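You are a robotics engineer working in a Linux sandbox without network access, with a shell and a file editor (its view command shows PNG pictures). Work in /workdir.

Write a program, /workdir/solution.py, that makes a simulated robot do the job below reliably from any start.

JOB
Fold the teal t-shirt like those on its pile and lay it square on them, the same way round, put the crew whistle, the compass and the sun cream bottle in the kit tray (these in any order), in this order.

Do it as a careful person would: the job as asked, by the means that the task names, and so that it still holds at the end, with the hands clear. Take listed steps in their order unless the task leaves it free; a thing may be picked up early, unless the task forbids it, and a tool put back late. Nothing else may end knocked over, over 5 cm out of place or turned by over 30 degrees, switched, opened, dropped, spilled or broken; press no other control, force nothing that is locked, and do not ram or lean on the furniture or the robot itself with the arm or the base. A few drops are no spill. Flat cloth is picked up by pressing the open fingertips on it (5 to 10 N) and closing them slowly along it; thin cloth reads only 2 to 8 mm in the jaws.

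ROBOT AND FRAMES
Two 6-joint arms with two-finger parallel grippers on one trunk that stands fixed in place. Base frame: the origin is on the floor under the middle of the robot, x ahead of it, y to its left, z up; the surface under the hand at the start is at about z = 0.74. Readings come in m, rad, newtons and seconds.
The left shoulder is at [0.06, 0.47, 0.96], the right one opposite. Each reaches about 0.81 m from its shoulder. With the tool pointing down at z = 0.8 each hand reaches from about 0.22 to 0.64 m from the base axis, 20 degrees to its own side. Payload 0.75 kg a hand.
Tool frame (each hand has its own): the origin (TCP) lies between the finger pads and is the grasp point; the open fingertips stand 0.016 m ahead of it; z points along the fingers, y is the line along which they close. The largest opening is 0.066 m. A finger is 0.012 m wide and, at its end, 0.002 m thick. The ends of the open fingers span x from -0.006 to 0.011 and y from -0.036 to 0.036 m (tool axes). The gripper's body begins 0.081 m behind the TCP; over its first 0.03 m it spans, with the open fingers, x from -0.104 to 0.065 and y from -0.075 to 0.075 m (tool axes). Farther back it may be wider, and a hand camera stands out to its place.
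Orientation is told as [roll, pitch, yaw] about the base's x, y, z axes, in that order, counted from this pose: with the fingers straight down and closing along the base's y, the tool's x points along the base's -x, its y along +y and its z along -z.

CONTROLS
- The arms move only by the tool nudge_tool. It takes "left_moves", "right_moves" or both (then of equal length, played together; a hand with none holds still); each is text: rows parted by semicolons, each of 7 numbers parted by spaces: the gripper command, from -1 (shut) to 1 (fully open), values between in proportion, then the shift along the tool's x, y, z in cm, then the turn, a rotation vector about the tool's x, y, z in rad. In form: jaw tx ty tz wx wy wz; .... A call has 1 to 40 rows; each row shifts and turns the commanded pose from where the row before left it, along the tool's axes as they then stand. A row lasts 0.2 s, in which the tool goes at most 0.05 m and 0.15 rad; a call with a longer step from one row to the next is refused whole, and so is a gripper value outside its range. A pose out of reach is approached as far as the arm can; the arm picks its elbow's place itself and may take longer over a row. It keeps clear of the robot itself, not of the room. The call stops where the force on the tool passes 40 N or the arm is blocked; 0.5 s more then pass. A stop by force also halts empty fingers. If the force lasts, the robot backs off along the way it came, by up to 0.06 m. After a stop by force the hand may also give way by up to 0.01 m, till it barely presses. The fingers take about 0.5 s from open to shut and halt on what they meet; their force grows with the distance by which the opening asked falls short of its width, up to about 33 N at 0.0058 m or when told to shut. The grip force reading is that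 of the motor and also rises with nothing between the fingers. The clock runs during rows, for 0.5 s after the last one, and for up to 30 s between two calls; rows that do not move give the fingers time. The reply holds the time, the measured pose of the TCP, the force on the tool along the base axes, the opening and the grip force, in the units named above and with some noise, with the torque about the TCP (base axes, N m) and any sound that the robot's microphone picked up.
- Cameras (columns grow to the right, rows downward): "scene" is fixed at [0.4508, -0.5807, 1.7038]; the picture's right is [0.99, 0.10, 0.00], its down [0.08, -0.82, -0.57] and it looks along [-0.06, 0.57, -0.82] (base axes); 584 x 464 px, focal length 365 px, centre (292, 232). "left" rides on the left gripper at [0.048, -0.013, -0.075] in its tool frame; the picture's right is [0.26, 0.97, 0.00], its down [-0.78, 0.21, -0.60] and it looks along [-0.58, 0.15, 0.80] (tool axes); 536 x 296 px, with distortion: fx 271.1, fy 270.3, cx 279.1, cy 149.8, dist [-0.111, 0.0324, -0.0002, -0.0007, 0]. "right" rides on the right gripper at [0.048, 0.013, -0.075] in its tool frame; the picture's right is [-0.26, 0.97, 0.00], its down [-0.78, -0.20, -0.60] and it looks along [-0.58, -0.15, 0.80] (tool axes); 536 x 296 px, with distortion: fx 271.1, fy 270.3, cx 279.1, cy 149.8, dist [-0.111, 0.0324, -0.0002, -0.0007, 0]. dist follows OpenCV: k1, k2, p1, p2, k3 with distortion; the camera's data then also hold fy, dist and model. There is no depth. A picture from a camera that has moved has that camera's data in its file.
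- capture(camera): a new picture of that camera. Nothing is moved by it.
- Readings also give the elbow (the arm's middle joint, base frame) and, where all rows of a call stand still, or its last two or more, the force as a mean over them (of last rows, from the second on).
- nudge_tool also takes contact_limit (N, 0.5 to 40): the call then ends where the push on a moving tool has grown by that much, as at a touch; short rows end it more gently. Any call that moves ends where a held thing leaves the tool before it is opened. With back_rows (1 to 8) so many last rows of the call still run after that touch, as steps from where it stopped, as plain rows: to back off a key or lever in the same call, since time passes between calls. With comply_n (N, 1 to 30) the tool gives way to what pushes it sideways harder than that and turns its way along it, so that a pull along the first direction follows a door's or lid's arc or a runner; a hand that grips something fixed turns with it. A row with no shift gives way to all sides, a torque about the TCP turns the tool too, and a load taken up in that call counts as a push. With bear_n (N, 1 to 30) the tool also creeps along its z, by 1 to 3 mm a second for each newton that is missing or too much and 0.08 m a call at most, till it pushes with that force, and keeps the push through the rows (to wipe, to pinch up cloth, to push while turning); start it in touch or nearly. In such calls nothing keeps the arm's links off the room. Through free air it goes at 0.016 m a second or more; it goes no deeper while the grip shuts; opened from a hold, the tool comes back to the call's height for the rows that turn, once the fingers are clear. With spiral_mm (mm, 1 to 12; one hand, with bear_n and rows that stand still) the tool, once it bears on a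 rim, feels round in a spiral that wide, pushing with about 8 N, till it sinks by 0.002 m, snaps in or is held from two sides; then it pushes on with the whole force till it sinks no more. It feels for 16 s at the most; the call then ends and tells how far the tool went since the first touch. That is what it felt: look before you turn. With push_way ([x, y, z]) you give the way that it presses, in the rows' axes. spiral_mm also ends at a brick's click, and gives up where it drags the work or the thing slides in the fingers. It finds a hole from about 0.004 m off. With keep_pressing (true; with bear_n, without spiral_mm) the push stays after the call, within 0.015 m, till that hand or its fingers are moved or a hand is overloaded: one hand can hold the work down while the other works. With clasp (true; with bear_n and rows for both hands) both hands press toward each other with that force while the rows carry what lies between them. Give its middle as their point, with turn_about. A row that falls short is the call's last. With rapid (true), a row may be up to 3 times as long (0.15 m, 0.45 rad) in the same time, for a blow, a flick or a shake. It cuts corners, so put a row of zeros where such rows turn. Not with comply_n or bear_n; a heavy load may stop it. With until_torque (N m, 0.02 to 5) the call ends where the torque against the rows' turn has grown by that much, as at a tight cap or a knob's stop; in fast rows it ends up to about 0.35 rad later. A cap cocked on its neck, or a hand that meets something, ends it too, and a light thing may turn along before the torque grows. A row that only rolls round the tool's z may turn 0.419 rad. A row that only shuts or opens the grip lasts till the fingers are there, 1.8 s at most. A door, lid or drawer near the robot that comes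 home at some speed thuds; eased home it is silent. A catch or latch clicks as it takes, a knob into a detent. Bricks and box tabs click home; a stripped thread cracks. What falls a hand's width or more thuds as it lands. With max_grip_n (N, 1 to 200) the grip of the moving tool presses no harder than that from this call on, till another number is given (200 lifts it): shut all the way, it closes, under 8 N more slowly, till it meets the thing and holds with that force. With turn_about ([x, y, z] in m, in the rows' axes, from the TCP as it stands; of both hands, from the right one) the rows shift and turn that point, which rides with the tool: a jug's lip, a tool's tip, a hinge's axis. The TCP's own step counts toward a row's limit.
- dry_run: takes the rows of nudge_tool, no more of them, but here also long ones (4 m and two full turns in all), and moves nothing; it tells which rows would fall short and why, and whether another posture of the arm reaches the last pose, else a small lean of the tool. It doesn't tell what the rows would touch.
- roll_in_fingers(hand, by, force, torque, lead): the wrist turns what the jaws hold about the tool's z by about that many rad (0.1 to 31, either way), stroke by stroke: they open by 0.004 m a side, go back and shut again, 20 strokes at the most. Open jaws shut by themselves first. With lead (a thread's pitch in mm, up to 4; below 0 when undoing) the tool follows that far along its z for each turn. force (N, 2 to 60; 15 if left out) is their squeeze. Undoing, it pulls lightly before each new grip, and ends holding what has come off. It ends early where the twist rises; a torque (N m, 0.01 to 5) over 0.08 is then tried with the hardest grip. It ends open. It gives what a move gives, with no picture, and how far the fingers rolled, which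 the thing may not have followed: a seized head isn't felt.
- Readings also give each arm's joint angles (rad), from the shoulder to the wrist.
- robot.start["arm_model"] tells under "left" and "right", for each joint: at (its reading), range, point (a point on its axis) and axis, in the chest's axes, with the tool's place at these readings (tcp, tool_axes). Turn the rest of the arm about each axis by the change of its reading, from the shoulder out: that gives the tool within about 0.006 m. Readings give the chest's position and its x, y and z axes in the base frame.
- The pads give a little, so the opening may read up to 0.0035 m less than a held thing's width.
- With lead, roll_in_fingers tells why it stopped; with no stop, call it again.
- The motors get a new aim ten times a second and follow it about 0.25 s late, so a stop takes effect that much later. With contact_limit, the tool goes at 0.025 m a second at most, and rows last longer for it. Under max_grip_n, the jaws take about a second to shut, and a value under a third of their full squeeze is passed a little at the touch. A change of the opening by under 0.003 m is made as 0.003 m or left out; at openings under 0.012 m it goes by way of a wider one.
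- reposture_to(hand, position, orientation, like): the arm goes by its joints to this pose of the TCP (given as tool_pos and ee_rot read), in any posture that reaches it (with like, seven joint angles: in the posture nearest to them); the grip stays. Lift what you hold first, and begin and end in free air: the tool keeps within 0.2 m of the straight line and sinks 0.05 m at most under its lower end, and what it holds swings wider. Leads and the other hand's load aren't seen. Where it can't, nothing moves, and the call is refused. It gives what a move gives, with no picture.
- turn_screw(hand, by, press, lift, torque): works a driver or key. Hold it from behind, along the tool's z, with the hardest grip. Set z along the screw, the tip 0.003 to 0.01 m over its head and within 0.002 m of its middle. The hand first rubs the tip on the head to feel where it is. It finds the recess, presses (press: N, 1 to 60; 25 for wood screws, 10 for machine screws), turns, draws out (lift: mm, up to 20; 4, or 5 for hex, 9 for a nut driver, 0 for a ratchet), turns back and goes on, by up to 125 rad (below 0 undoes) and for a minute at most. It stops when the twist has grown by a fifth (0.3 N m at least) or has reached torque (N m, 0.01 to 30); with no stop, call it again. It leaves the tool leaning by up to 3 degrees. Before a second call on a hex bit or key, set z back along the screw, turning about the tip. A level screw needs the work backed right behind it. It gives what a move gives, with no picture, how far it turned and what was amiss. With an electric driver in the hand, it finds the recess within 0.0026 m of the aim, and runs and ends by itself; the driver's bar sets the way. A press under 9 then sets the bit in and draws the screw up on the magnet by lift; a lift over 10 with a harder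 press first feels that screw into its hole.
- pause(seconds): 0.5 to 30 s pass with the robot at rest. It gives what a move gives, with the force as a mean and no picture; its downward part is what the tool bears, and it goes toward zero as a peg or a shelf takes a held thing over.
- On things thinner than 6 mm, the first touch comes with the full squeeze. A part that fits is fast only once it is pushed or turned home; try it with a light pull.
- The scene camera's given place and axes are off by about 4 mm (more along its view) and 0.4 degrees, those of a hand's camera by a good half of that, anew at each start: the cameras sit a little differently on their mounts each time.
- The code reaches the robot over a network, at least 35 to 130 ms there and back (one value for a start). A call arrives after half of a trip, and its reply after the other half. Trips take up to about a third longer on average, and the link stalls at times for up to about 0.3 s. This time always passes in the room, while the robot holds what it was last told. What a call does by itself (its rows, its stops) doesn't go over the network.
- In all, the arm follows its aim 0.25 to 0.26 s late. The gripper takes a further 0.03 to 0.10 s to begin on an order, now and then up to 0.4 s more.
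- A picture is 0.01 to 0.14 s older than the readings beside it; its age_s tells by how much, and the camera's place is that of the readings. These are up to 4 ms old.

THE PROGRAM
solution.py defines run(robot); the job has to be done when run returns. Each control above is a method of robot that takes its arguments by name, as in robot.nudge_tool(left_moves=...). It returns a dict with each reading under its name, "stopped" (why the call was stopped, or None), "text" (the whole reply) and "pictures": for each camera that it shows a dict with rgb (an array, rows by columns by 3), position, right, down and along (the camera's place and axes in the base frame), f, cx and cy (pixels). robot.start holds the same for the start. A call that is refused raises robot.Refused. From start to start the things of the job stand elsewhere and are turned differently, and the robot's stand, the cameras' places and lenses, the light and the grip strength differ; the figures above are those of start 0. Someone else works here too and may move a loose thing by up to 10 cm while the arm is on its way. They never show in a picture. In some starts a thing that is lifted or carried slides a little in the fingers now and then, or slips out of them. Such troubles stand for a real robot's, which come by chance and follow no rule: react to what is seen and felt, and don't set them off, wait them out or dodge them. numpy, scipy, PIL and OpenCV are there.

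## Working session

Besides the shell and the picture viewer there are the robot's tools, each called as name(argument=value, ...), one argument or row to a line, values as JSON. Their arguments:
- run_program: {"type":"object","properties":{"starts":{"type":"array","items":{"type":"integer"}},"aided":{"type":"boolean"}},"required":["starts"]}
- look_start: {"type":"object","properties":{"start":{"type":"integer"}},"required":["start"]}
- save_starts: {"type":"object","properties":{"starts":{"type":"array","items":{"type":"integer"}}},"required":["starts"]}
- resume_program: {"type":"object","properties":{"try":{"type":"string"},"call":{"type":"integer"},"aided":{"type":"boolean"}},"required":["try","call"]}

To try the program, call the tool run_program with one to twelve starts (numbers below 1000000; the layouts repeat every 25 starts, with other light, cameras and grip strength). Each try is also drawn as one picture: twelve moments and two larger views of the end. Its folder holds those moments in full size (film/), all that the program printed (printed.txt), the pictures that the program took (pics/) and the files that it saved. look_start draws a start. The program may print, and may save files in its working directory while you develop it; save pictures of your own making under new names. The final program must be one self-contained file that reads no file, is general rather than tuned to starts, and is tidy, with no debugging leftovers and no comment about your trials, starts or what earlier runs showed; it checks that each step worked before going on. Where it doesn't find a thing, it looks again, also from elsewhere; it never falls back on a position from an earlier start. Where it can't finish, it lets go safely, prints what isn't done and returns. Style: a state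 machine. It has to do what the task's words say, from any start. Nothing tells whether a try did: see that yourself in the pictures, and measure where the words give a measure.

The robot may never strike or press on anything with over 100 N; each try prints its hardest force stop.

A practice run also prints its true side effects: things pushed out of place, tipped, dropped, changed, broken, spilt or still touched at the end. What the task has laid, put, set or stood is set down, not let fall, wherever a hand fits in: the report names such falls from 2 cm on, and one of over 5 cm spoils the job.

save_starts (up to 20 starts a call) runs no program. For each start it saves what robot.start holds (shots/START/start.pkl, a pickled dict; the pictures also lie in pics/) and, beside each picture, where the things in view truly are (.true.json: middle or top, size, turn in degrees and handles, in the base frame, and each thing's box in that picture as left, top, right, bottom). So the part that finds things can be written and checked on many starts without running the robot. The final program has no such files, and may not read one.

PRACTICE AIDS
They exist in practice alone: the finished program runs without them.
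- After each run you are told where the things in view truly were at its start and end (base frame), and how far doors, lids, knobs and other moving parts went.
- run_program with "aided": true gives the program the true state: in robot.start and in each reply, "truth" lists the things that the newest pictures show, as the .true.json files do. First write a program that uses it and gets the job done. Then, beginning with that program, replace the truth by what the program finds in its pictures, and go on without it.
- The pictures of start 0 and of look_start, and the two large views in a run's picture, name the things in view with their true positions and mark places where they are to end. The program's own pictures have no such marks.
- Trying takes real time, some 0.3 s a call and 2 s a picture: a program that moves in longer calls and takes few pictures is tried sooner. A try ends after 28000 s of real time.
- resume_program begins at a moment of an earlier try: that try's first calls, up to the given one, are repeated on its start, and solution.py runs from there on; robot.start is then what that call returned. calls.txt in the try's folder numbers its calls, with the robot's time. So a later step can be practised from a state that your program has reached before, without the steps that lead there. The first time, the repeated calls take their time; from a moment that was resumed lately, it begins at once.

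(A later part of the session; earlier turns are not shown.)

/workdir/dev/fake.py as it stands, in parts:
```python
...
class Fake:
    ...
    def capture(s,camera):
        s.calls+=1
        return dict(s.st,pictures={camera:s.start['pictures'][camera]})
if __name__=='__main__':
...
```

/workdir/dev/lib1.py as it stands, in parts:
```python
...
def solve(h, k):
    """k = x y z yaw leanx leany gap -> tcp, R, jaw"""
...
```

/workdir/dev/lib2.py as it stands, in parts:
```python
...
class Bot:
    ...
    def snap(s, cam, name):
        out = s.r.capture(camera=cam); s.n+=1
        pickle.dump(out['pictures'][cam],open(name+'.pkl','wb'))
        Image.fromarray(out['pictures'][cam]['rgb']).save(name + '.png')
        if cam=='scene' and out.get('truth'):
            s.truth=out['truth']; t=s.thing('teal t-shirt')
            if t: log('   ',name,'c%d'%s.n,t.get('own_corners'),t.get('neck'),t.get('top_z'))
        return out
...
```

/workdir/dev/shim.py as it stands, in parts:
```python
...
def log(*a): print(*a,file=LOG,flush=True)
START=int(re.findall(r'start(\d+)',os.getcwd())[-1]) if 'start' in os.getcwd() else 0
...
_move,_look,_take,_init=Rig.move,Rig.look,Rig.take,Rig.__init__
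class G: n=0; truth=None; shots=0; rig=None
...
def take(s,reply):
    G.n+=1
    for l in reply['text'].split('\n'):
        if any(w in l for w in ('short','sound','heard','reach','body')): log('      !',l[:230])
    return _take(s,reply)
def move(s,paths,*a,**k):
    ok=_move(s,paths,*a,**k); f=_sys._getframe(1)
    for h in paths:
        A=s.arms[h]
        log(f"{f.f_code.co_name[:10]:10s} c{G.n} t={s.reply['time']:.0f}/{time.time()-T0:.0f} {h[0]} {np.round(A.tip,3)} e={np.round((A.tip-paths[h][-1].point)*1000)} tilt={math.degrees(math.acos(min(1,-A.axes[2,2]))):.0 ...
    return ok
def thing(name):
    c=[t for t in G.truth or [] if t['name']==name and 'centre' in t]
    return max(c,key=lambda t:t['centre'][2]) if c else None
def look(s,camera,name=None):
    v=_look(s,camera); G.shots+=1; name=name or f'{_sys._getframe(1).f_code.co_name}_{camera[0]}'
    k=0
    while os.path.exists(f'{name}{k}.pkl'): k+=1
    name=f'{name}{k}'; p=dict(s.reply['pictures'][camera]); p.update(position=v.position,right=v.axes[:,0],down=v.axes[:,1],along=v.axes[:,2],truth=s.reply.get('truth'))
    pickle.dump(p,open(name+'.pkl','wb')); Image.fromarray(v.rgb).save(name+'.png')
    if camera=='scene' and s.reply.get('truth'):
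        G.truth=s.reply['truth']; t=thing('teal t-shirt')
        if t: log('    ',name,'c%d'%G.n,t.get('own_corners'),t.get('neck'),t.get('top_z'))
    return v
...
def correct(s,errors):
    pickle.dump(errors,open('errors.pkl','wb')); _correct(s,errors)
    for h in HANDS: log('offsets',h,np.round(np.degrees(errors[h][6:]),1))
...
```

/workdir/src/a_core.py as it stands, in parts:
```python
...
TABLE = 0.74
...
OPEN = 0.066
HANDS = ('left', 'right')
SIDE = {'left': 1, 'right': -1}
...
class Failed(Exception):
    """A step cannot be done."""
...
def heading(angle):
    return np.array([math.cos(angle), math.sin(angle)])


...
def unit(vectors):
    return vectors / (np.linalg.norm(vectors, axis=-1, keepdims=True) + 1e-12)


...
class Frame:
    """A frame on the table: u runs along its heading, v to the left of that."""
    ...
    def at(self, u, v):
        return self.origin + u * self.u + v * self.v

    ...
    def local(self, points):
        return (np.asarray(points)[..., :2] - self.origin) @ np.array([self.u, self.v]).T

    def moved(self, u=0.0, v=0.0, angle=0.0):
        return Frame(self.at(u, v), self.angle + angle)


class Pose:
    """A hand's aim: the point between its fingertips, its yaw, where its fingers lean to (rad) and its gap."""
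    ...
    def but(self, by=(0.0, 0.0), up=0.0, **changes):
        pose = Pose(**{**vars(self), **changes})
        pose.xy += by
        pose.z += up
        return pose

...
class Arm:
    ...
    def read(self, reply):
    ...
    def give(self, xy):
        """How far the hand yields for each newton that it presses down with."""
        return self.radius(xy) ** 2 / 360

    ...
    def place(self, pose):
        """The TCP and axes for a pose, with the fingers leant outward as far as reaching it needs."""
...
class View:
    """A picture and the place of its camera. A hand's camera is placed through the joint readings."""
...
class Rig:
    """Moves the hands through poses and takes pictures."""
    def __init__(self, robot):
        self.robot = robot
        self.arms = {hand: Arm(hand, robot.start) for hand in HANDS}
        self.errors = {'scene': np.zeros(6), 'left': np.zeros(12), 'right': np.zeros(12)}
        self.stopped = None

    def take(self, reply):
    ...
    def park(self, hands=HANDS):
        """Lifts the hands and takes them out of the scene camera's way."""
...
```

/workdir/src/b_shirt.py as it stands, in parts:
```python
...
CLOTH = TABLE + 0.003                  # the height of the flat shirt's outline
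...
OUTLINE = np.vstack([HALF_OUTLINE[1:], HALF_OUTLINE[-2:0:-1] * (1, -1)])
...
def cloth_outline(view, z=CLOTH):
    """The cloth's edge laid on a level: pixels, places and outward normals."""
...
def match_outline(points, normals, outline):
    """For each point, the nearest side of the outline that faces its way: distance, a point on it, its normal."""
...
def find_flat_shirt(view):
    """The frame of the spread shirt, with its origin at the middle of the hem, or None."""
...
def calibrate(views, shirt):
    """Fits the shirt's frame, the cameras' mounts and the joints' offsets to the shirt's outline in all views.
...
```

```bash
cd /workdir; cat >> src/b_shirt.py <<'EOF'

def rectangle(u0, u1, half_width):
    return np.array([(u0, half_width), (u1, half_width), (u1, -half_width), (u0, -half_width)])


def fit_outline(views, frame, outline, centre, radius, z=CLOTH, reach=0.03, turn_spread=0.05):
    """Moves the frame so that the outline lies on the cloth's edge within a radius of a point of the frame.

    Gives the new frame and the length of edge that fits along u and along v.
    """
    seen = [cloth_outline(view, z)[1:] for view in views]
    places, normals = (np.vstack(part) for part in zip(*seen))
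    near = np.linalg.norm(frame.local(places) - centre, axis=1) < radius
    places, normals = places[near], normals[near]
    if len(places) < 10:
        return frame, np.zeros(2)
    pivot, outline = frame.moved(*centre), outline - centre
    prior, values = (0.01 / np.array([0.02, 0.02, turn_spread])) ** 2, np.zeros(3)
    for tolerance in reach * np.array([1, 1, 0.5, 0.25, 0.15, 0.1, 0.1]):
        fitted = pivot.moved(*values)
        points = fitted.local(places)
        distance, anchor, facing = match_outline(points, normals @ np.array([fitted.u, fitted.v]).T, outline)
        weight = 1 / (1 + (distance / tolerance) ** 2) ** 2
        slope = np.c_[facing, points[:, 0] * facing[:, 1] - points[:, 1] * facing[:, 0]]
        values += np.linalg.solve(slope.T @ (slope * weight[:, None]) + np.diag(prior),
                                  slope.T @ (weight * ((points - anchor) * facing).sum(1)) - prior * values)
    good = distance < 0.005
    cells = [np.unique(np.round(points[good & (np.abs(facing[:, 1 - i]) > 0.4)] / 0.004), axis=0) for i in (0, 1)]
    return pivot.moved(*values).moved(*-np.asarray(centre)), 0.004 * np.array([len(c) for c in cells])

EOF
cat > src/c_cloth.py <<'EOF'

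# ---------------------------------------------------------------- handling the shirt

FOLD_LINE = 0.098                      # the side folds' distance from the shirt's middle
HEM_AT = 0.229                         # how far out the hem is to lie: clear of the robot, with the sleeves in reach


class Pinch:
    """A pinch at the cloth's edge: one finger on the cloth at a spot, the other outward of it on the table."""

    def __init__(self, spot, outward, yaw, gap, lean=(0.0, 0.0), force=12.0, thickness=0.0):
        self.spot, self.outward, self.yaw, self.gap = spot, outward, yaw, gap
        self.lean, self.force, self.thickness = np.array(lean, float), force, thickness

    def pose(self, arm, height, gap=None):
        """The hand's pose with the lower fingertip at this height over the table."""
        gap = self.gap if gap is None else gap
        pose = Pose(self.spot, TABLE, self.yaw, self.lean, gap)
        axes = arm.place(pose)[1]
        across = axes[:, 1] * np.sign(axes[:2, 1] @ self.outward)
        width = gap + (self.gap - gap) * V.get('sym', 0)
        return pose.but(by=across[:2] * width / 2, up=height + abs(across[2]) * (gap / 2 + 0.002) + 0.006 * abs(axes[2, 0]))


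def holds_cloth(arm):
    return 0.0012 < arm.gap < 0.02


def hover(rig, pinches, height=0.05):
    paths = {}
    for hand, pinch in pinches.items():
        arm = rig.arms[hand]
        over = pinch.pose(arm, pinch.thickness + height)
        paths[hand] = [over]
        if np.linalg.norm(over.xy - arm.goal.xy) > 0.04:
            paths[hand] = [arm.goal.but(z=max(0.86, arm.goal.z)), over.but(z=max(0.86, over.z)), over]
    rig.move(paths)


def press_and_close(rig, pinches):
    """Presses the open fingertips down and closes them along the table. Gives the hands that got no cloth."""
    arms = rig.arms
    rig.move({hand: [pinch.pose(arms[hand], pinch.thickness + 0.016)] for hand, pinch in pinches.items()})
    depth = {hand: (pinch.force - 3) * arms[hand].give(pinch.spot) - 0.002 for hand, pinch in pinches.items()}
    rig.move({hand: [pinch.pose(arms[hand], 0.006), pinch.pose(arms[hand], -depth[hand])]
              for hand, pinch in pinches.items()}, step=0.01, loaded=True)
    for _ in range(3):
        light = {hand: pinch for hand, pinch in pinches.items() if arms[hand].force[2] < 0.75 * pinch.force}
        if not light:
            break
        for hand, pinch in light.items():
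            depth[hand] += max(0.0015, (pinch.force - max(3, arms[hand].force[2])) * arms[hand].give(pinch.spot))
        rig.move({hand: [pinch.pose(arms[hand], -depth[hand])] for hand, pinch in light.items()}, loaded=True)
    if V.get('pics'): [rig.look(hand, 'pa_' + hand[0]) for hand in pinches]
    rig.move({hand: [pinch.pose(arms[hand], -depth[hand] - 0.03 * (pinch.gap - gap), gap)
                     for gap in np.linspace(pinch.gap, 0, 5)[1:]] for hand, pinch in pinches.items()}, loaded=True)
    if V.get('pics'): [rig.look(hand, 'pb_' + hand[0]) for hand in pinches]
    log('PINCH', G.tag, {hand[0]: arms[hand].gap for hand in pinches})
    return [hand for hand in pinches if not holds_cloth(arms[hand])]


def pinch_up(rig, hands, plan, look_first=True):
    """Pinches the cloth with these hands. plan(hand, view) gives a pinch, by a hand's picture if there is one."""
    pinches = {hand: plan(hand, None) for hand in hands}
    for attempt in range(4):
        hover(rig, pinches)
        if look_first or attempt:
            pinches = {hand: plan(hand, rig.look(hand, G.tag + '_' + hand[0])) for hand in pinches}
        for pinch in pinches.values():
            pinch.lean -= pinch.outward * (0.0, 0.05, -0.04, 0.1)[attempt]
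        pinches = {hand: pinches[hand] for hand in press_and_close(rig, pinches)}
        if not pinches:
            return
        rig.move({hand: [pinch.pose(rig.arms[hand], 0.003), pinch.pose(rig.arms[hand], 0.02)]
                  for hand, pinch in pinches.items()})
    raise Failed('the cloth could not be pinched')


def fold_over(rig, hand, target, height):
    """Carries the pinched cloth over an arc to a target, lays it down and lets go."""
    arm = rig.arms[hand]
    begin, path = arm.goal.but(xy=arm.tip[:2]), []
    for angle in np.linspace(0, math.pi, 7)[1:]:
        part = (1 - math.cos(angle)) / 4 + angle / (2 * math.pi)
        path.append(begin.but(by=(target - begin.xy) * part,
                              z=TABLE + height * math.sin(angle) + 0.021 * part + (0.008 if angle < 2 else 0)))
    rig.move({hand: path}, step=0.025)
    held = holds_cloth(arm)
    onward, wide = unit(target - begin.xy), arm.goal.but(gap=0.05)
    rig.move({hand: [wide, wide.but(by=onward * 0.002), wide.but(by=onward * 0.01, z=0.87)]}, step=0.025)
    return held


def calibration_views(rig, shirt):
    views = []
    for u, v, z, yaw in ((0.07, 0.15, 0.86, 1.57), (0.17, 0.12, 0.88, 1.57), (0.19, 0.17, 0.86, 0.0), (0.31, 0.21, 0.89, -1.57)):
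        paths = {}
        for hand in HANDS:
            spot = np.maximum(shirt.at(u, SIDE[hand] * v), (0.30, -1.0))
            paths[hand] = [Pose(spot, z, shirt.angle + SIDE[hand] * yaw, gap=OPEN)]
            if not views:
                paths[hand].insert(0, paths[hand][0].but(z=0.93))
        rig.move(paths)
        views += [rig.look(hand, 'cal_' + hand[0]) for hand in HANDS]
    return views


def fold_hem_corners(rig, shirt):
    grip_u, grip_v = 0.03, 0.1665 - V['d']

    def plan(hand, view):
        side, frame = SIDE[hand], shirt
        if view:
            frame, _ = fit_outline([view], shirt, OUTLINE, (grip_u + 0.02, side * 0.1665), 0.08)
        spot = frame.at(grip_u, side * grip_v)
        back = np.clip((0.258 - spot[0]) / 0.16, 0, 0.4)
        return Pinch(spot, side * shirt.v, shirt.angle, V['d'] + 0.012, -back * shirt.u - side * shirt.v * V['dip'], V.get('F', 12))

    G.tag = 'hem'
    pinch_up(rig, HANDS, plan, look_first=False)
    for hand in ('right', 'left'):
        side = SIDE[hand]
        fold_over(rig, hand, shirt.at(grip_u, side * (2 * FOLD_LINE - grip_v - 0.006)), 0.75 * (grip_v - FOLD_LINE))
        rig.move({hand: [Pose(shirt.at(0.26, side * 0.21), 0.88, shirt.angle, gap=0.04)]})


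def fold_sleeves(rig, shirt):
    grip_u, grip_v = 0.305, 0.2145

    def plan(hand, view):
        side, frame = SIDE[hand], shirt
        if view:
            frame, fit = fit_outline([view], shirt, OUTLINE, (grip_u, side * 0.23), 0.09)
            log('   sleeve', hand, np.round(shirt.local(frame.at(grip_u, side * grip_v)), 3), round(frame.angle - shirt.angle, 2), fit)
        return Pinch(frame.at(grip_u, side * grip_v), side * shirt.v, shirt.angle, 0.036, -side * shirt.v * 0.02, 9.0)

    G.tag = 'slv'
    pinch_up(rig, HANDS, plan)
    pull = HEM_AT - shirt.origin[0]
    if pull > 0.015:
        shirt = shirt.moved(u=pull)
        rig.move({hand: [rig.arms[hand].goal.but(z=TABLE + 0.01),
                         rig.arms[hand].goal.but(xy=shirt.at(grip_u + 0.005, SIDE[hand] * grip_v), z=TABLE + 0.01)]
                  for hand in HANDS}, step=0.02)
    for hand in ('right', 'left'):
        side = SIDE[hand]
        fold_over(rig, hand, shirt.at(grip_u, side * (2 * FOLD_LINE - grip_v - 0.006)), 0.75 * (grip_v - FOLD_LINE))
        rig.move({hand: [Pose(shirt.at(0.16, side * 0.24), 0.9, shirt.angle + side * 0.6, gap=0.04)]})
    return shirt


def fold_in_half(rig, shirt):
    grip_u, grip_v, slant, lean = V['hu'], 0.062, math.radians(V['phi']), V['lam']
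    corners = {}

    def plan(hand, view):
        side, frame = SIDE[hand], shirt
        if view:
            frame, fit = fit_outline([view], shirt, rectangle(0, 0.4, FOLD_LINE), (0.0, side * FOLD_LINE), 0.075, CLOTH + 0.002)
            log('   corner', hand, np.round(shirt.local(frame.at(0, side * FOLD_LINE)), 3), round(frame.angle - shirt.angle, 2), fit)
        corners[hand] = frame.at(0, side * FOLD_LINE)
        outward = heading(shirt.angle + side * (math.pi - slant))
        inward = heading(shirt.angle - side * (math.pi / 2 + slant))
        return Pinch(frame.at(grip_u, side * grip_v), outward, shirt.angle + side * (math.pi / 2 - slant),
                     grip_u / math.cos(slant) + 0.014, inward * lean - outward * V['hdip'], 15.0, 0.012)

    G.tag = 'half'
    pinch_up(rig, HANDS, plan)
    strip = Frame(np.mean(list(corners.values()), 0), shirt.angle)

    def held(hand, spot, z, part):
        side, now = SIDE[hand], slant * (1 - 2 * part)
        return Pose(spot + strip.v * side * grip_v, z, strip.angle + side * (math.pi / 2 - now),
                    heading(strip.angle - side * (math.pi / 2 + now)) * (lean + (0.35 - lean) * min(1, 2 * part)))

    rig.move({hand: [held(hand, strip.at(grip_u + 0.01, 0), 0.79, 0.1), held(hand, strip.at(0.065, 0), 0.92, 0.45)]
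              for hand in HANDS}, step=0.03)
    view = rig.look('scene', 's3_')
    top, fit = fit_outline([view], strip.moved(u=-0.07), OUTLINE, (0.435, 0.0), 0.09, reach=0.04)
    log('   neck', np.round(top.at(0.435, 0), 3), round(top.angle, 2), fit, [rig.arms[h].gap for h in HANDS])
    neck = strip.local(top.at(0.435, 0))
    end, radius = neck[0] - 0.02 - grip_u, (0.415 - 2 * grip_u) / 2
    rig.move({hand: [held(hand, strip.at(end - radius * (1 - math.sin(a) / 2 - a / math.pi), neck[1]),
                          TABLE + 0.036 + 0.8 * radius * math.cos(a), 0.5 + a / math.pi)
                     for a in np.linspace(0, math.pi / 2, 5)] for hand in HANDS}, step=0.03)
    paths = {}
    for hand in HANDS:
        wide = rig.arms[hand].goal.but(gap=0.045)
        paths[hand] = [wide, wide.but(by=strip.u * 0.002), wide.but(by=strip.u * 0.015, up=0.03),
                       wide.but(by=strip.v * SIDE[hand] * 0.07, z=0.9)]
    rig.move(paths, step=0.025)
    return strip.moved(neck[0] - 0.435, neck[1])

EOF
cat > dev/e12.py <<'EOF'
VARIANTS={1:dict(d=0.024,dip=0.0,sym=0,phi=35,lam=0.45,hu=0.03,hdip=0.06),5:dict(d=0.024,dip=0.05,sym=0,phi=35,lam=0.45,hu=0.03,hdip=0.12),
 9:dict(d=0.024,dip=0.02,sym=1,phi=35,lam=0.45,hu=0.03,hdip=0.06),19:dict(d=0.03,dip=0.0,sym=0,phi=45,lam=0.4,hu=0.03,hdip=0.06),
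 18:dict(d=0.03,dip=0.05,sym=0,phi=35,lam=0.45,hu=0.036,hdip=0.06),20:dict(d=0.03,dip=0.02,sym=1,phi=45,lam=0.4,hu=0.033,hdip=0.12),
 10:dict(d=0.024,dip=0.02,sym=1,phi=28,lam=0.5,hu=0.034,hdip=0.06),7:dict(d=0.027,dip=0.02,sym=0,phi=35,lam=0.45,hu=0.03,hdip=0.0)}
V=dict(VARIANTS[START],pics=1)
def run(robot):
    rig=Rig(robot); rig.park(); view=rig.look('scene','s0_'); shirt=find_flat_shirt(view); log(V,thing('folded teal t-shirt'))
    shirt=calibrate([view],shirt)[0]
    shirt,errors,fit=calibrate([view]+calibration_views(rig,shirt),shirt); rig.correct(errors); log(shirt.origin,shirt.angle,fit)
    try:
        fold_hem_corners(rig,shirt); rig.look('scene','s1_')
        shirt=fold_sleeves(rig,shirt); rig.look('scene','s2_')
        shirt=fold_in_half(rig,shirt)
    except Failed as e: log('FAILED',e)
    rig.park(); rig.look('scene','s4_')
EOF
cat src/a_core.py src/b_shirt.py src/c_cloth.py dev/shim.py dev/e12.py > solution.py; sed -i 's/s.st\[.time.\]+=/s.st["stopped"]=None; s.st["time"]+=/' dev/fake.py; python dev/fake.py 5; cut -c1-170 /tmp/fake_start5/log.txt | tail -22
```

```text
time 83.99999999999999 calls 71
press_and_ c57 t=67/3 l [0.24  0.114 0.745] e=[ 1. -6.  3.] tilt=27 F=[-0. -0. -1.] gap=0.050622 
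press_and_ c57 t=67/3 r [ 0.24  -0.025  0.743] e=[0. 6. 4.] tilt=27 F=[-0.  0.  0.] gap=0.050622 
press_and_ c58 t=68/3 l [0.242 0.112 0.74 ] e=[ 3. -8.  4.] tilt=27 F=[-0. -0. -1.] gap=0.050622 
press_and_ c58 t=68/3 r [ 0.241 -0.023  0.737] e=[2. 9. 5.] tilt=27 F=[-0.  0.  0.] gap=0.050622 
press_and_ c59 t=68/3 l [0.242 0.112 0.734] e=[ 4. -8.  4.] tilt=27 F=[-0. -0. -1.] gap=0.050622 
press_and_ c59 t=68/3 r [ 0.241 -0.023  0.728] e=[2. 9. 5.] tilt=27 F=[-0.  0.  0.] gap=0.050622 
press_and_ c60 t=69/3 l [0.242 0.112 0.729] e=[ 4. -8.  4.] tilt=27 F=[-0. -0. -1.] gap=0.050622 
press_and_ c60 t=69/3 r [ 0.241 -0.023  0.72 ] e=[2. 9. 5.] tilt=27 F=[-0.  0.  0.] gap=0.050622 
press_and_ c63 t=71/3 l [0.264 0.099 0.725] e=[ 4. -7.  4.] tilt=27 F=[-0. -0. -1.] gap=0.004 
press_and_ c63 t=71/3 r [ 0.263 -0.011  0.716] e=[3. 6. 5.] tilt=27 F=[-0.  0.  0.] gap=0.004 
PINCH half {'l': 0.004, 'r': 0.004}
fold_in_ha c66 t=73/3 l [0.297 0.1   0.943] e=[ 2. -7. 23.] tilt=23 F=[-0. -0. -1.] gap=0.004 
fold_in_ha c66 t=73/3 r [ 0.296 -0.011  0.948] e=[ 0.  6. 28.] tilt=23 F=[-0.  0.  0.] gap=0.004 
     s3_0 c67 [[0.229, -0.117, 0.742], [0.23, 0.216, 0.742], [0.576, 0.302, 0.743], [0.576, -0.203, 0.743]] [0.664, 0.05, 0.742] 0.748
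   neck [0.662 0.047] 0.01 [0.    0.092] [0.004, 0.004]
fold_in_ha c68 t=77/3 l [0.611 0.119 0.755] e=[ -1.  11. -21.] tilt=19 F=[-0. -0. -1.] gap=0.004 
fold_in_ha c68 t=77/3 r [ 0.609 -0.03   0.744] e=[ -4. -15. -32.] tilt=33 F=[-0.  0.  0.] gap=0.004 
fold_in_ha c69 t=79/3 l [0.61  0.179 0.92 ] e=[-2.  0. 20.] tilt=21 F=[-0. -0. -1.] gap=0.045011999999999996 
fold_in_ha c69 t=79/3 r [ 0.615 -0.084  0.935] e=[ 3.  2. 35.] tilt=30 F=[-0.  0.  0.] gap=0.045011999999999996 
park       c70 t=84/3 l [0.298 0.498 0.974] e=[-2. -2. -6.] tilt=2 F=[-0. -0. -1.] gap=0.036003 
park       c70 t=84/3 r [ 0.296 -0.499  0.974] e=[-4.  1. -6.] tilt=3 F=[-0.  0.  0.] gap=0.036003 
     s4_0 c71 [[0.229, -0.117, 0.742], [0.23, 0.216, 0.742], [0.576, 0.302, 0.743], [0.576, -0.203, 0.743]] [0.664, 0.05, 0.742] 0.748
```

run_program(
  starts=[1,5,9,19,18,20,10,7],
  aided=true,
)

```text
start 1: the program crashed; ended at 4 s after 2 calls; force stops 0; side effects: none; picture: runs/014_start1/film.png
truly, at the start (base frame, m): teal t-shirt middle [0.461, 0.05, 0.742], its own corners (two of the hem, then the upper outer ends) [[0.23, -0.117, 0.742], [0.23, 0.216, 0.742], [0.576, 0.302, 0.743], [0.576, -0.202, 0.743]], the middle of its top edge [0.664, 0.05, 0.742], 100% lying open; crew whistle middle [0.236, 0.548, 0.75], turned -21.0 degrees; kit tray top [0.318, 0.34, 0.744], turned -88.0 degrees; compass middle [0.388, 0.487, 0.749], turned 152.0 degrees; sun cream bottle middle [0.611, -0.25, 0.783], turned -87.0 degrees; kit tray middle [0.318, 0.34, 0.757], turned -88.0 degrees; folded teal t-shirt middle [0.338, -0.302, 0.771], turned -91.0 degrees; folded teal t-shirt middle [0.336, -0.3, 0.75], turned -94.0 degrees
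truly, at the end (base frame, m): teal t-shirt middle [0.461, 0.05, 0.742], its own corners (two of the hem, then the upper outer ends) [[0.23, -0.117, 0.742], [0.23, 0.216, 0.742], [0.576, 0.302, 0.743], [0.576, -0.202, 0.743]], the middle of its top edge [0.664, 0.05, 0.742], 100% lying open; crew whistle middle [0.236, 0.548, 0.75], turned -21.0 degrees; kit tray top [0.318, 0.34, 0.744], turned -88.0 degrees; compass middle [0.388, 0.487, 0.749], turned 152.0 degrees; sun cream bottle middle [0.611, -0.25, 0.783], turned -87.0 degrees; kit tray middle [0.318, 0.34, 0.757], turned -88.0 degrees; folded teal t-shirt middle [0.338, -0.302, 0.771], turned -91.0 degrees; folded teal t-shirt middle [0.336, -0.3, 0.75], turned -94.0 degrees
Traceback (most recent call last):
  File "solution.py", line 735, in run
    rig=Rig(robot); rig.park(); view=rig.look('scene','s0_'); shirt=find_flat_shirt(view); log(V,thing('folded teal t-shirt'))
                                     ~~~~~~~~^^^^^^^^^^^^^^^
  File "solution.py", line 715, in look
    v=_look(s,camera); G.shots+=1; name=name or f'{_sys._getframe(1).f_code.co_name}_{camera[0]}'
  File "solution.py", line 309, in look
    reply = self.take(self.robot.capture(camera=camera))
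  File "solution.py", line 704, in take
    return _take(s,reply)
  File "solution.py", line 296, in take
    arm.read(reply)
    ~~~~~~~~^^^^^^^
  File "solution.py", line 114, in read
    self.readings = np.array(reply[self.name + '_joint angles'])[self.JOINTS]
                             ~~~~~^^^^^^^^^^^^^^^^^^^^^^^^^^^^^
KeyError: 'left_joint angles'

start 5: the program crashed; ended at 2 s after 2 calls; force stops 0; side effects: none; picture: runs/014_start5/film.png
truly, at the start (base frame, m): teal t-shirt middle [0.461, 0.05, 0.742], its own corners (two of the hem, then the upper outer ends) [[0.229, -0.117, 0.742], [0.23, 0.216, 0.742], [0.576, 0.302, 0.743], [0.576, -0.203, 0.743]], the middle of its top edge [0.664, 0.05, 0.742], 100% lying open; crew whistle middle [0.578, 0.361, 0.75], turned -48.0 degrees; kit tray top [0.316, 0.346, 0.744], turned -89.0 degrees; compass middle [0.392, 0.502, 0.749], turned 116.0 degrees; sun cream bottle middle [0.645, -0.343, 0.783], turned -10.0 degrees; kit tray middle [0.316, 0.346, 0.757], turned -89.0 degrees; folded teal t-shirt middle [0.357, -0.295, 0.771], turned -99.0 degrees; folded teal t-shirt middle [0.355, -0.297, 0.75], turned -101.0 degrees
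truly, at the end (base frame, m): teal t-shirt middle [0.461, 0.05, 0.742], its own corners (two of the hem, then the upper outer ends) [[0.229, -0.117, 0.742], [0.23, 0.216, 0.742], [0.576, 0.302, 0.743], [0.576, -0.203, 0.743]], the middle of its top edge [0.664, 0.05, 0.742], 100% lying open; crew whistle middle [0.578, 0.361, 0.75], turned -48.0 degrees; kit tray top [0.316, 0.346, 0.744], turned -89.0 degrees; compass middle [0.392, 0.502, 0.749], turned 116.0 degrees; sun cream bottle middle [0.645, -0.343, 0.783], turned -10.0 degrees; kit tray middle [0.316, 0.346, 0.757], turned -89.0 degrees; folded teal t-shirt middle [0.357, -0.295, 0.771], turned -99.0 degrees; folded teal t-shirt middle [0.355, -0.297, 0.75], turned -101.0 degrees
Traceback (most recent call last):
  File "solution.py", line 735, in run
    rig=Rig(robot); rig.park(); view=rig.look('scene','s0_'); shirt=find_flat_shirt(view); log(V,thing('folded teal t-shirt'))
                                     ~~~~~~~~^^^^^^^^^^^^^^^
  File "solution.py", line 715, in look
    v=_look(s,camera); G.shots+=1; name=name or f'{_sys._getframe(1).f_code.co_name}_{camera[0]}'
  File "solution.py", line 309, in look
    reply = self.take(self.robot.capture(camera=camera))
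  File "solution.py", line 704, in take
    return _take(s,reply)
  File "solution.py", line 296, in take
    arm.read(reply)
    ~~~~~~~~^^^^^^^
  File "solution.py", line 114, in read
    self.readings = np.array(reply[self.name + '_joint angles'])[self.JOINTS]
                             ~~~~~^^^^^^^^^^^^^^^^^^^^^^^^^^^^^
KeyError: 'left_joint angles'

start 9: the program crashed; ended at 4 s after 2 calls; force stops 0; side effects: none; picture: runs/014_start9/film.png
truly, at the start (base frame, m): teal t-shirt middle [0.461, 0.05, 0.742], its own corners (two of the hem, then the upper outer ends) [[0.229, -0.117, 0.742], [0.23, 0.216, 0.742], [0.576, 0.302, 0.743], [0.576, -0.203, 0.743]], the middle of its top edge [0.664, 0.05, 0.742], 100% lying open; crew whistle middle [0.267, 0.516, 0.75], turned -11.0 degrees; kit tray top [0.363, 0.368, 0.744], turned -123.0 degrees; compass middle [0.333, 0.638, 0.749], turned 39.0 degrees; sun cream bottle middle [0.577, -0.355, 0.783], turned 83.0 degrees; kit tray middle [0.363, 0.368, 0.757], turned -123.0 degrees; folded teal t-shirt middle [0.352, -0.295, 0.771], turned -100.0 degrees; folded teal t-shirt middle [0.35, -0.296, 0.75], turned -103.0 degrees
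truly, at the end (base frame, m): teal t-shirt middle [0.461, 0.05, 0.742], its own corners (two of the hem, then the upper outer ends) [[0.229, -0.117, 0.742], [0.23, 0.216, 0.742], [0.576, 0.302, 0.743], [0.576, -0.203, 0.743]], the middle of its top edge [0.664, 0.05, 0.742], 100% lying open; crew whistle middle [0.267, 0.516, 0.75], turned -11.0 degrees; kit tray top [0.363, 0.368, 0.744], turned -123.0 degrees; compass middle [0.333, 0.638, 0.749], turned 39.0 degrees; sun cream bottle middle [0.577, -0.355, 0.783], turned 83.0 degrees; kit tray middle [0.363, 0.368, 0.757], turned -123.0 degrees; folded teal t-shirt middle [0.352, -0.295, 0.771], turned -100.0 degrees; folded teal t-shirt middle [0.35, -0.296, 0.75], turned -103.0 degrees
Traceback (most recent call last):
  File "solution.py", line 735, in run
    rig=Rig(robot); rig.park(); view=rig.look('scene','s0_'); shirt=find_flat_shirt(view); log(V,thing('folded teal t-shirt'))
                                     ~~~~~~~~^^^^^^^^^^^^^^^
  File "solution.py", line 715, in look
    v=_look(s,camera); G.shots+=1; name=name or f'{_sys._getframe(1).f_code.co_name}_{camera[0]}'
  File "solution.py", line 309, in look
    reply = self.take(self.robot.capture(camera=camera))
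  File "solution.py", line 704, in take
    return _take(s,reply)
  File "solution.py", line 296, in take
    arm.read(reply)
    ~~~~~~~~^^^^^^^
  File "solution.py", line 114, in read
    self.readings = np.array(reply[self.name + '_joint angles'])[self.JOINTS]
                             ~~~~~^^^^^^^^^^^^^^^^^^^^^^^^^^^^^
KeyError: 'left_joint angles'

start 19: the program crashed; ended at 4 s after 2 calls; force stops 0; side effects: none; picture: runs/014_start19/film.png
truly, at the start (base frame, m): teal t-shirt middle [0.461, 0.05, 0.742], its own corners (two of the hem, then the upper outer ends) [[0.229, -0.117, 0.742], [0.23, 0.216, 0.742], [0.576, 0.302, 0.743], [0.576, -0.203, 0.743]], the middle of its top edge [0.664, 0.05, 0.742], 100% lying open; crew whistle middle [0.378, 0.521, 0.75], turned -171.0 degrees; kit tray top [0.339, 0.381, 0.744], turned -110.0 degrees; compass middle [0.302, 0.588, 0.749], turned -1.0 degrees; sun cream bottle middle [0.699, -0.309, 0.783], turned -34.0 degrees; kit tray middle [0.339, 0.381, 0.757], turned -110.0 degrees; folded teal t-shirt middle [0.402, -0.342, 0.771], turned -106.0 degrees; folded teal t-shirt middle [0.401, -0.339, 0.75], turned -109.0 degrees
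truly, at the end (base frame, m): teal t-shirt middle [0.461, 0.05, 0.742], its own corners (two of the hem, then the upper outer ends) [[0.229, -0.117, 0.742], [0.23, 0.216, 0.742], [0.576, 0.302, 0.743], [0.576, -0.203, 0.743]], the middle of its top edge [0.664, 0.05, 0.742], 100% lying open; crew whistle middle [0.378, 0.521, 0.75], turned -171.0 degrees; kit tray top [0.339, 0.381, 0.744], turned -110.0 degrees; compass middle [0.302, 0.588, 0.749], turned -1.0 degrees; sun cream bottle middle [0.699, -0.309, 0.783], turned -34.0 degrees; kit tray middle [0.339, 0.381, 0.757], turned -110.0 degrees; folded teal t-shirt middle [0.402, -0.342, 0.771], turned -106.0 degrees; folded teal t-shirt middle [0.401, -0.339, 0.75], turned -109.0 degrees
Traceback (most recent call last):
  File "solution.py", line 735, in run
    rig=Rig(robot); rig.park(); view=rig.look('scene','s0_'); shirt=find_flat_shirt(view); log(V,thing('folded teal t-shirt'))
                                     ~~~~~~~~^^^^^^^^^^^^^^^
  File "solution.py", line 715, in look
    v=_look(s,camera); G.shots+=1; name=name or f'{_sys._getframe(1).f_code.co_name}_{camera[0]}'
  File "solution.py", line 309, in look
    reply = self.take(self.robot.capture(camera=camera))
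  File "solution.py", line 704, in take
    return _take(s,reply)
  File "solution.py", line 296, in take
    arm.read(reply)
    ~~~~~~~~^^^^^^^
  File "solution.py", line 114, in read
    self.readings = np.array(reply[self.name + '_joint angles'])[self.JOINTS]
                             ~~~~~^^^^^^^^^^^^^^^^^^^^^^^^^^^^^
KeyError: 'left_joint angles'

start 18: the program crashed; ended at 4 s after 2 calls; force stops 0; side effects: none; picture: runs/014_start18/film.png
truly, at the start (base frame, m): teal t-shirt middle [0.411, 0.0, 0.742], its own corners (two of the hem, then the upper outer ends) [[0.179, -0.167, 0.742], [0.18, 0.166, 0.742], [0.526, 0.252, 0.743], [0.526, -0.253, 0.743]], the middle of its top edge [0.614, 0.0, 0.742], 100% lying open; crew whistle middle [0.587, 0.302, 0.75], turned 105.0 degrees; compass middle [0.325, 0.589, 0.749], turned 21.0 degrees; sun cream bottle middle [0.534, -0.298, 0.783], turned -43.0 degrees; kit tray middle [0.313, 0.385, 0.757], turned -81.0 degrees
truly, at the end (base frame, m): teal t-shirt middle [0.411, 0.0, 0.742], its own corners (two of the hem, then the upper outer ends) [[0.179, -0.167, 0.742], [0.18, 0.166, 0.742], [0.526, 0.252, 0.743], [0.526, -0.253, 0.743]], the middle of its top edge [0.614, 0.0, 0.742], 100% lying open; crew whistle middle [0.587, 0.302, 0.75], turned 105.0 degrees; kit tray top [0.313, 0.385, 0.744], turned -81.0 degrees; compass middle [0.325, 0.589, 0.749], turned 21.0 degrees; sun cream bottle middle [0.534, -0.298, 0.783], turned -43.0 degrees; folded teal t-shirt middle [0.305, -0.382, 0.771], turned -89.0 degrees; kit tray middle [0.313, 0.385, 0.757], turned -81.0 degrees; folded teal t-shirt middle [0.303, -0.38, 0.75], turned -92.0 degrees
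Traceback (most recent call last):
  File "solution.py", line 735, in run
    rig=Rig(robot); rig.park(); view=rig.look('scene','s0_'); shirt=find_flat_shirt(view); log(V,thing('folded teal t-shirt'))
                                     ~~~~~~~~^^^^^^^^^^^^^^^
  File "solution.py", line 715, in look
    v=_look(s,camera); G.shots+=1; name=name or f'{_sys._getframe(1).f_code.co_name}_{camera[0]}'
  File "solution.py", line 309, in look
    reply = self.take(self.robot.capture(camera=camera))
  File "solution.py", line 704, in take
    return _take(s,reply)
  File "solution.py", line 296, in take
    arm.read(reply)
    ~~~~~~~~^^^^^^^
  File "solution.py", line 114, in read
    self.readings = np.array(reply[self.name + '_joint angles'])[self.JOINTS]
                             ~~~~~^^^^^^^^^^^^^^^^^^^^^^^^^^^^^
KeyError: 'left_joint angles'

start 20: the program crashed; ended at 4 s after 2 calls; force stops 0; side effects: none; picture: runs/014_start20/film.png
truly, at the start (base frame, m): teal t-shirt middle [0.461, -0.05, 0.742], its own corners (two of the hem, then the upper outer ends) [[0.229, -0.217, 0.742], [0.23, 0.116, 0.742], [0.576, 0.202, 0.743], [0.576, -0.303, 0.743]], the middle of its top edge [0.664, -0.05, 0.742], 100% lying open; crew whistle middle [0.281, 0.403, 0.75], turned 14.0 degrees; kit tray top [0.525, 0.41, 0.744], turned 168.0 degrees; compass middle [0.383, 0.48, 0.749], turned 83.0 degrees; sun cream bottle middle [0.638, -0.316, 0.783], turned 172.0 degrees; kit tray middle [0.525, 0.41, 0.757], turned 168.0 degrees
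truly, at the end (base frame, m): teal t-shirt middle [0.461, -0.05, 0.742], its own corners (two of the hem, then the upper outer ends) [[0.229, -0.217, 0.742], [0.23, 0.116, 0.742], [0.576, 0.202, 0.743], [0.576, -0.303, 0.743]], the middle of its top edge [0.664, -0.05, 0.742], 100% lying open; kit tray top [0.525, 0.41, 0.744], turned 168.0 degrees; compass middle [0.383, 0.48, 0.749], turned 83.0 degrees; sun cream bottle middle [0.638, -0.316, 0.783], turned 172.0 degrees; folded teal t-shirt middle [0.416, -0.439, 0.771], turned -93.0 degrees; folded teal t-shirt middle [0.414, -0.439, 0.75], turned -96.0 degrees; kit tray middle [0.525, 0.41, 0.757], turned 168.0 degrees
Traceback (most recent call last):
  File "solution.py", line 735, in run
    rig=Rig(robot); rig.park(); view=rig.look('scene','s0_'); shirt=find_flat_shirt(view); log(V,thing('folded teal t-shirt'))
                                     ~~~~~~~~^^^^^^^^^^^^^^^
  File "solution.py", line 715, in look
    v=_look(s,camera); G.shots+=1; name=name or f'{_sys._getframe(1).f_code.co_name}_{camera[0]}'
  File "solution.py", line 309, in look
    reply = self.take(self.robot.capture(camera=camera))
  File "solution.py", line 704, in take
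    return _take(s,reply)
  File "solution.py", line 296, in take
    arm.read(reply)
    ~~~~~~~~^^^^^^^
  File "solution.py", line 114, in read
    self.readings = np.array(reply[self.name + '_joint angles'])[self.JOINTS]
                             ~~~~~^^^^^^^^^^^^^^^^^^^^^^^^^^^^^
KeyError: 'left_joint angles'

start 10: the program crashed; ended at 4 s after 2 calls; force stops 0; side effects: none; picture: runs/014_start10/film.png
truly, at the start (base frame, m): teal t-shirt middle [0.411, 0.05, 0.742], its own corners (two of the hem, then the upper outer ends) [[0.18, -0.117, 0.742], [0.18, 0.216, 0.742], [0.526, 0.302, 0.743], [0.526, -0.202, 0.743]], the middle of its top edge [0.614, 0.05, 0.742], 100% lying open; crew whistle middle [0.306, 0.505, 0.75], turned -61.0 degrees; kit tray top [0.274, 0.337, 0.744], turned -87.0 degrees; compass middle [0.448, 0.362, 0.749], turned -50.0 degrees; sun cream bottle middle [0.591, -0.23, 0.783], turned 27.0 degrees; kit tray middle [0.274, 0.337, 0.757], turned -87.0 degrees; folded teal t-shirt middle [0.314, -0.321, 0.771], turned -74.0 degrees; folded teal t-shirt middle [0.312, -0.313, 0.75], turned -76.0 degrees
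truly, at the end (base frame, m): teal t-shirt middle [0.411, 0.05, 0.742], its own corners (two of the hem, then the upper outer ends) [[0.18, -0.117, 0.742], [0.18, 0.216, 0.742], [0.526, 0.302, 0.743], [0.526, -0.202, 0.743]], the middle of its top edge [0.614, 0.05, 0.742], 100% lying open; crew whistle middle [0.306, 0.505, 0.75], turned -61.0 degrees; kit tray top [0.274, 0.337, 0.744], turned -87.0 degrees; compass middle [0.448, 0.362, 0.749], turned -50.0 degrees; sun cream bottle middle [0.591, -0.23, 0.783], turned 27.0 degrees; folded teal t-shirt middle [0.314, -0.321, 0.771], turned -74.0 degrees; kit tray middle [0.274, 0.337, 0.757], turned -87.0 degrees; folded teal t-shirt middle [0.312, -0.313, 0.75], turned -76.0 degrees
Traceback (most recent call last):
  File "solution.py", line 735, in run
    rig=Rig(robot); rig.park(); view=rig.look('scene','s0_'); shirt=find_flat_shirt(view); log(V,thing('folded teal t-shirt'))
                                     ~~~~~~~~^^^^^^^^^^^^^^^
  File "solution.py", line 715, in look
    v=_look(s,camera); G.shots+=1; name=name or f'{_sys._getframe(1).f_code.co_name}_{camera[0]}'
  File "solution.py", line 309, in look
    reply = self.take(self.robot.capture(camera=camera))
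  File "solution.py", line 704, in take
    return _take(s,reply)
  File "solution.py", line 296, in take
    arm.read(reply)
    ~~~~~~~~^^^^^^^
  File "solution.py", line 114, in read
    self.readings = np.array(reply[self.name + '_joint angles'])[self.JOINTS]
                             ~~~~~^^^^^^^^^^^^^^^^^^^^^^^^^^^^^
KeyError: 'left_joint angles'

start 7: the program crashed; ended at 2 s after 2 calls; force stops 0; side effects: none; picture: runs/014_start7/film.png
truly, at the start (base frame, m): teal t-shirt middle [0.461, 0.05, 0.742], its own corners (two of the hem, then the upper outer ends) [[0.229, -0.117, 0.742], [0.23, 0.216, 0.742], [0.576, 0.302, 0.743], [0.576, -0.203, 0.743]], the middle of its top edge [0.664, 0.05, 0.742], 100% lying open; crew whistle middle [0.577, 0.355, 0.75], turned -175.0 degrees; kit tray top [0.316, 0.36, 0.744], turned -91.0 degrees; compass middle [0.41, 0.532, 0.749], turned 24.0 degrees; sun cream bottle middle [0.609, -0.262, 0.783], turned -82.0 degrees; kit tray middle [0.316, 0.36, 0.757], turned -91.0 degrees; folded teal t-shirt middle [0.353, -0.32, 0.771], turned -83.0 degrees; folded teal t-shirt middle [0.353, -0.313, 0.75], turned -86.0 degrees
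truly, at the end (base frame, m): teal t-shirt middle [0.461, 0.05, 0.742], its own corners (two of the hem, then the upper outer ends) [[0.229, -0.117, 0.742], [0.23, 0.216, 0.742], [0.576, 0.302, 0.743], [0.576, -0.203, 0.743]], the middle of its top edge [0.664, 0.05, 0.742], 100% lying open; crew whistle middle [0.577, 0.355, 0.75], turned -175.0 degrees; kit tray top [0.316, 0.36, 0.744], turned -91.0 degrees; compass middle [0.41, 0.532, 0.749], turned 24.0 degrees; sun cream bottle middle [0.609, -0.262, 0.783], turned -82.0 degrees; kit tray middle [0.316, 0.36, 0.757], turned -91.0 degrees; folded teal t-shirt middle [0.353, -0.32, 0.771], turned -83.0 degrees; folded teal t-shirt middle [0.353, -0.313, 0.75], turned -86.0 degrees
Traceback (most recent call last):
  File "solution.py", line 735, in run
    rig=Rig(robot); rig.park(); view=rig.look('scene','s0_'); shirt=find_flat_shirt(view); log(V,thing('folded teal t-shirt'))
                                     ~~~~~~~~^^^^^^^^^^^^^^^
  File "solution.py", line 715, in look
    v=_look(s,camera); G.shots+=1; name=name or f'{_sys._getframe(1).f_code.co_name}_{camera[0]}'
  File "solution.py", line 309, in look
    reply = self.take(self.robot.capture(camera=camera))
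  File "solution.py", line 704, in take
    return _take(s,reply)
  File "solution.py", line 296, in take
    arm.read(reply)
    ~~~~~~~~^^^^^^^
  File "solution.py", line 114, in read
    self.readings = np.array(reply[self.name + '_joint angles'])[self.JOINTS]
                             ~~~~~^^^^^^^^^^^^^^^^^^^^^^^^^^^^^
KeyError: 'left_joint angles'
```

```bash
cd /workdir; for s in 1 5 9 19 18 20 10 7; do echo "== $s"; grep -E "PINCH|FAILED|sleeve |corner |neck|!|force|blocked|left the|offsets" runs/014_start$s/log.txt | cut -c1-150; done; python dev/grid.py 014 1,5,9,19,18,20,10,7 s1_0:0.15:0.72:-0.25:0.35:0.745,s2_0:0.15:0.72:-0.25:0.35:0.745,s4_0:0.15:0.72:-0.25:0.35:0.755 0.0026
```

```text
== 1
== 5
== 9
== 19
== 18
== 20
== 10
== 7
```

View /workdir/dev/t.png

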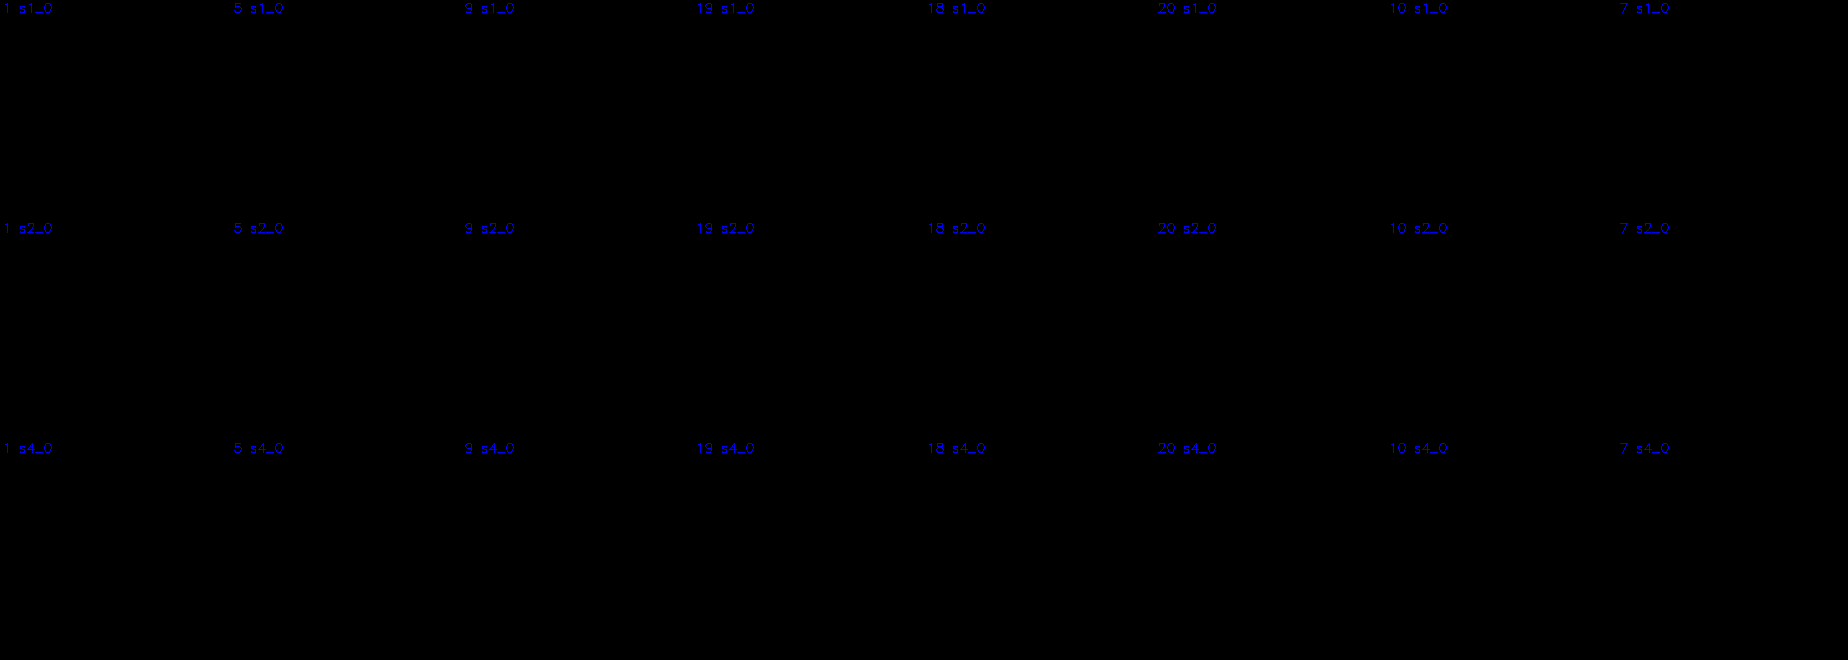

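```bash
cd /workdir; python - <<'EOF'
import re
p='src/a_core.py'; s=open(p).read()
s=s.replace("""        reply = self.take(self.robot.capture(camera=camera))
        return View(camera, reply['pictures'][camera], self.arms.get(camera), self.errors[camera])""","""        picture = self.robot.capture(camera=camera)['pictures'][camera]
        return View(camera, picture, self.arms.get(camera), self.errors[camera])""")
s=s.replace("""        self.stopped = None
""","""        self.reply, self.stopped = robot.start, None
""")
open(p,'w').write(s)
p='dev/shim.py'; s=open(p).read()
s=s.replace("v=_look(s,camera); G.shots+=1;","out=s.robot.capture(camera=camera); G.n+=1; v=View(camera,out['pictures'][camera],s.arms.get(camera),s.errors[camera]);")
s=s.replace("dict(s.reply['pictures'][camera])","dict(out['pictures'][camera])").replace("truth=s.reply.get('truth'))","truth=out.get('truth'))").replace("and s.reply.get('truth')","and out.get('truth')").replace("G.truth=s.reply['truth']","G.truth=out['truth']")
open(p,'w').write(s)
open('dev/tail.py','w').write('''
_run=run
def run(robot):
    try: _run(robot)
    except Exception:
        import traceback; log('CRASH',traceback.format_exc())
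''')
p='dev/fake.py'; s=open(p).read()
s=s.replace("return dict(s.st,pictures={camera:s.start['pictures'][camera]})","return dict(truth=s.st['truth'],text='',pictures={camera:s.start['pictures'][camera]})")
open(p,'w').write(s)
EOF
cat src/a_core.py src/b_shirt.py src/c_cloth.py dev/shim.py dev/e12.py dev/tail.py > solution.py; python dev/fake.py 5; grep -A12 CRASH /tmp/fake_start5/log.txt
```

```text
time 83.99999999999999 calls 71
```

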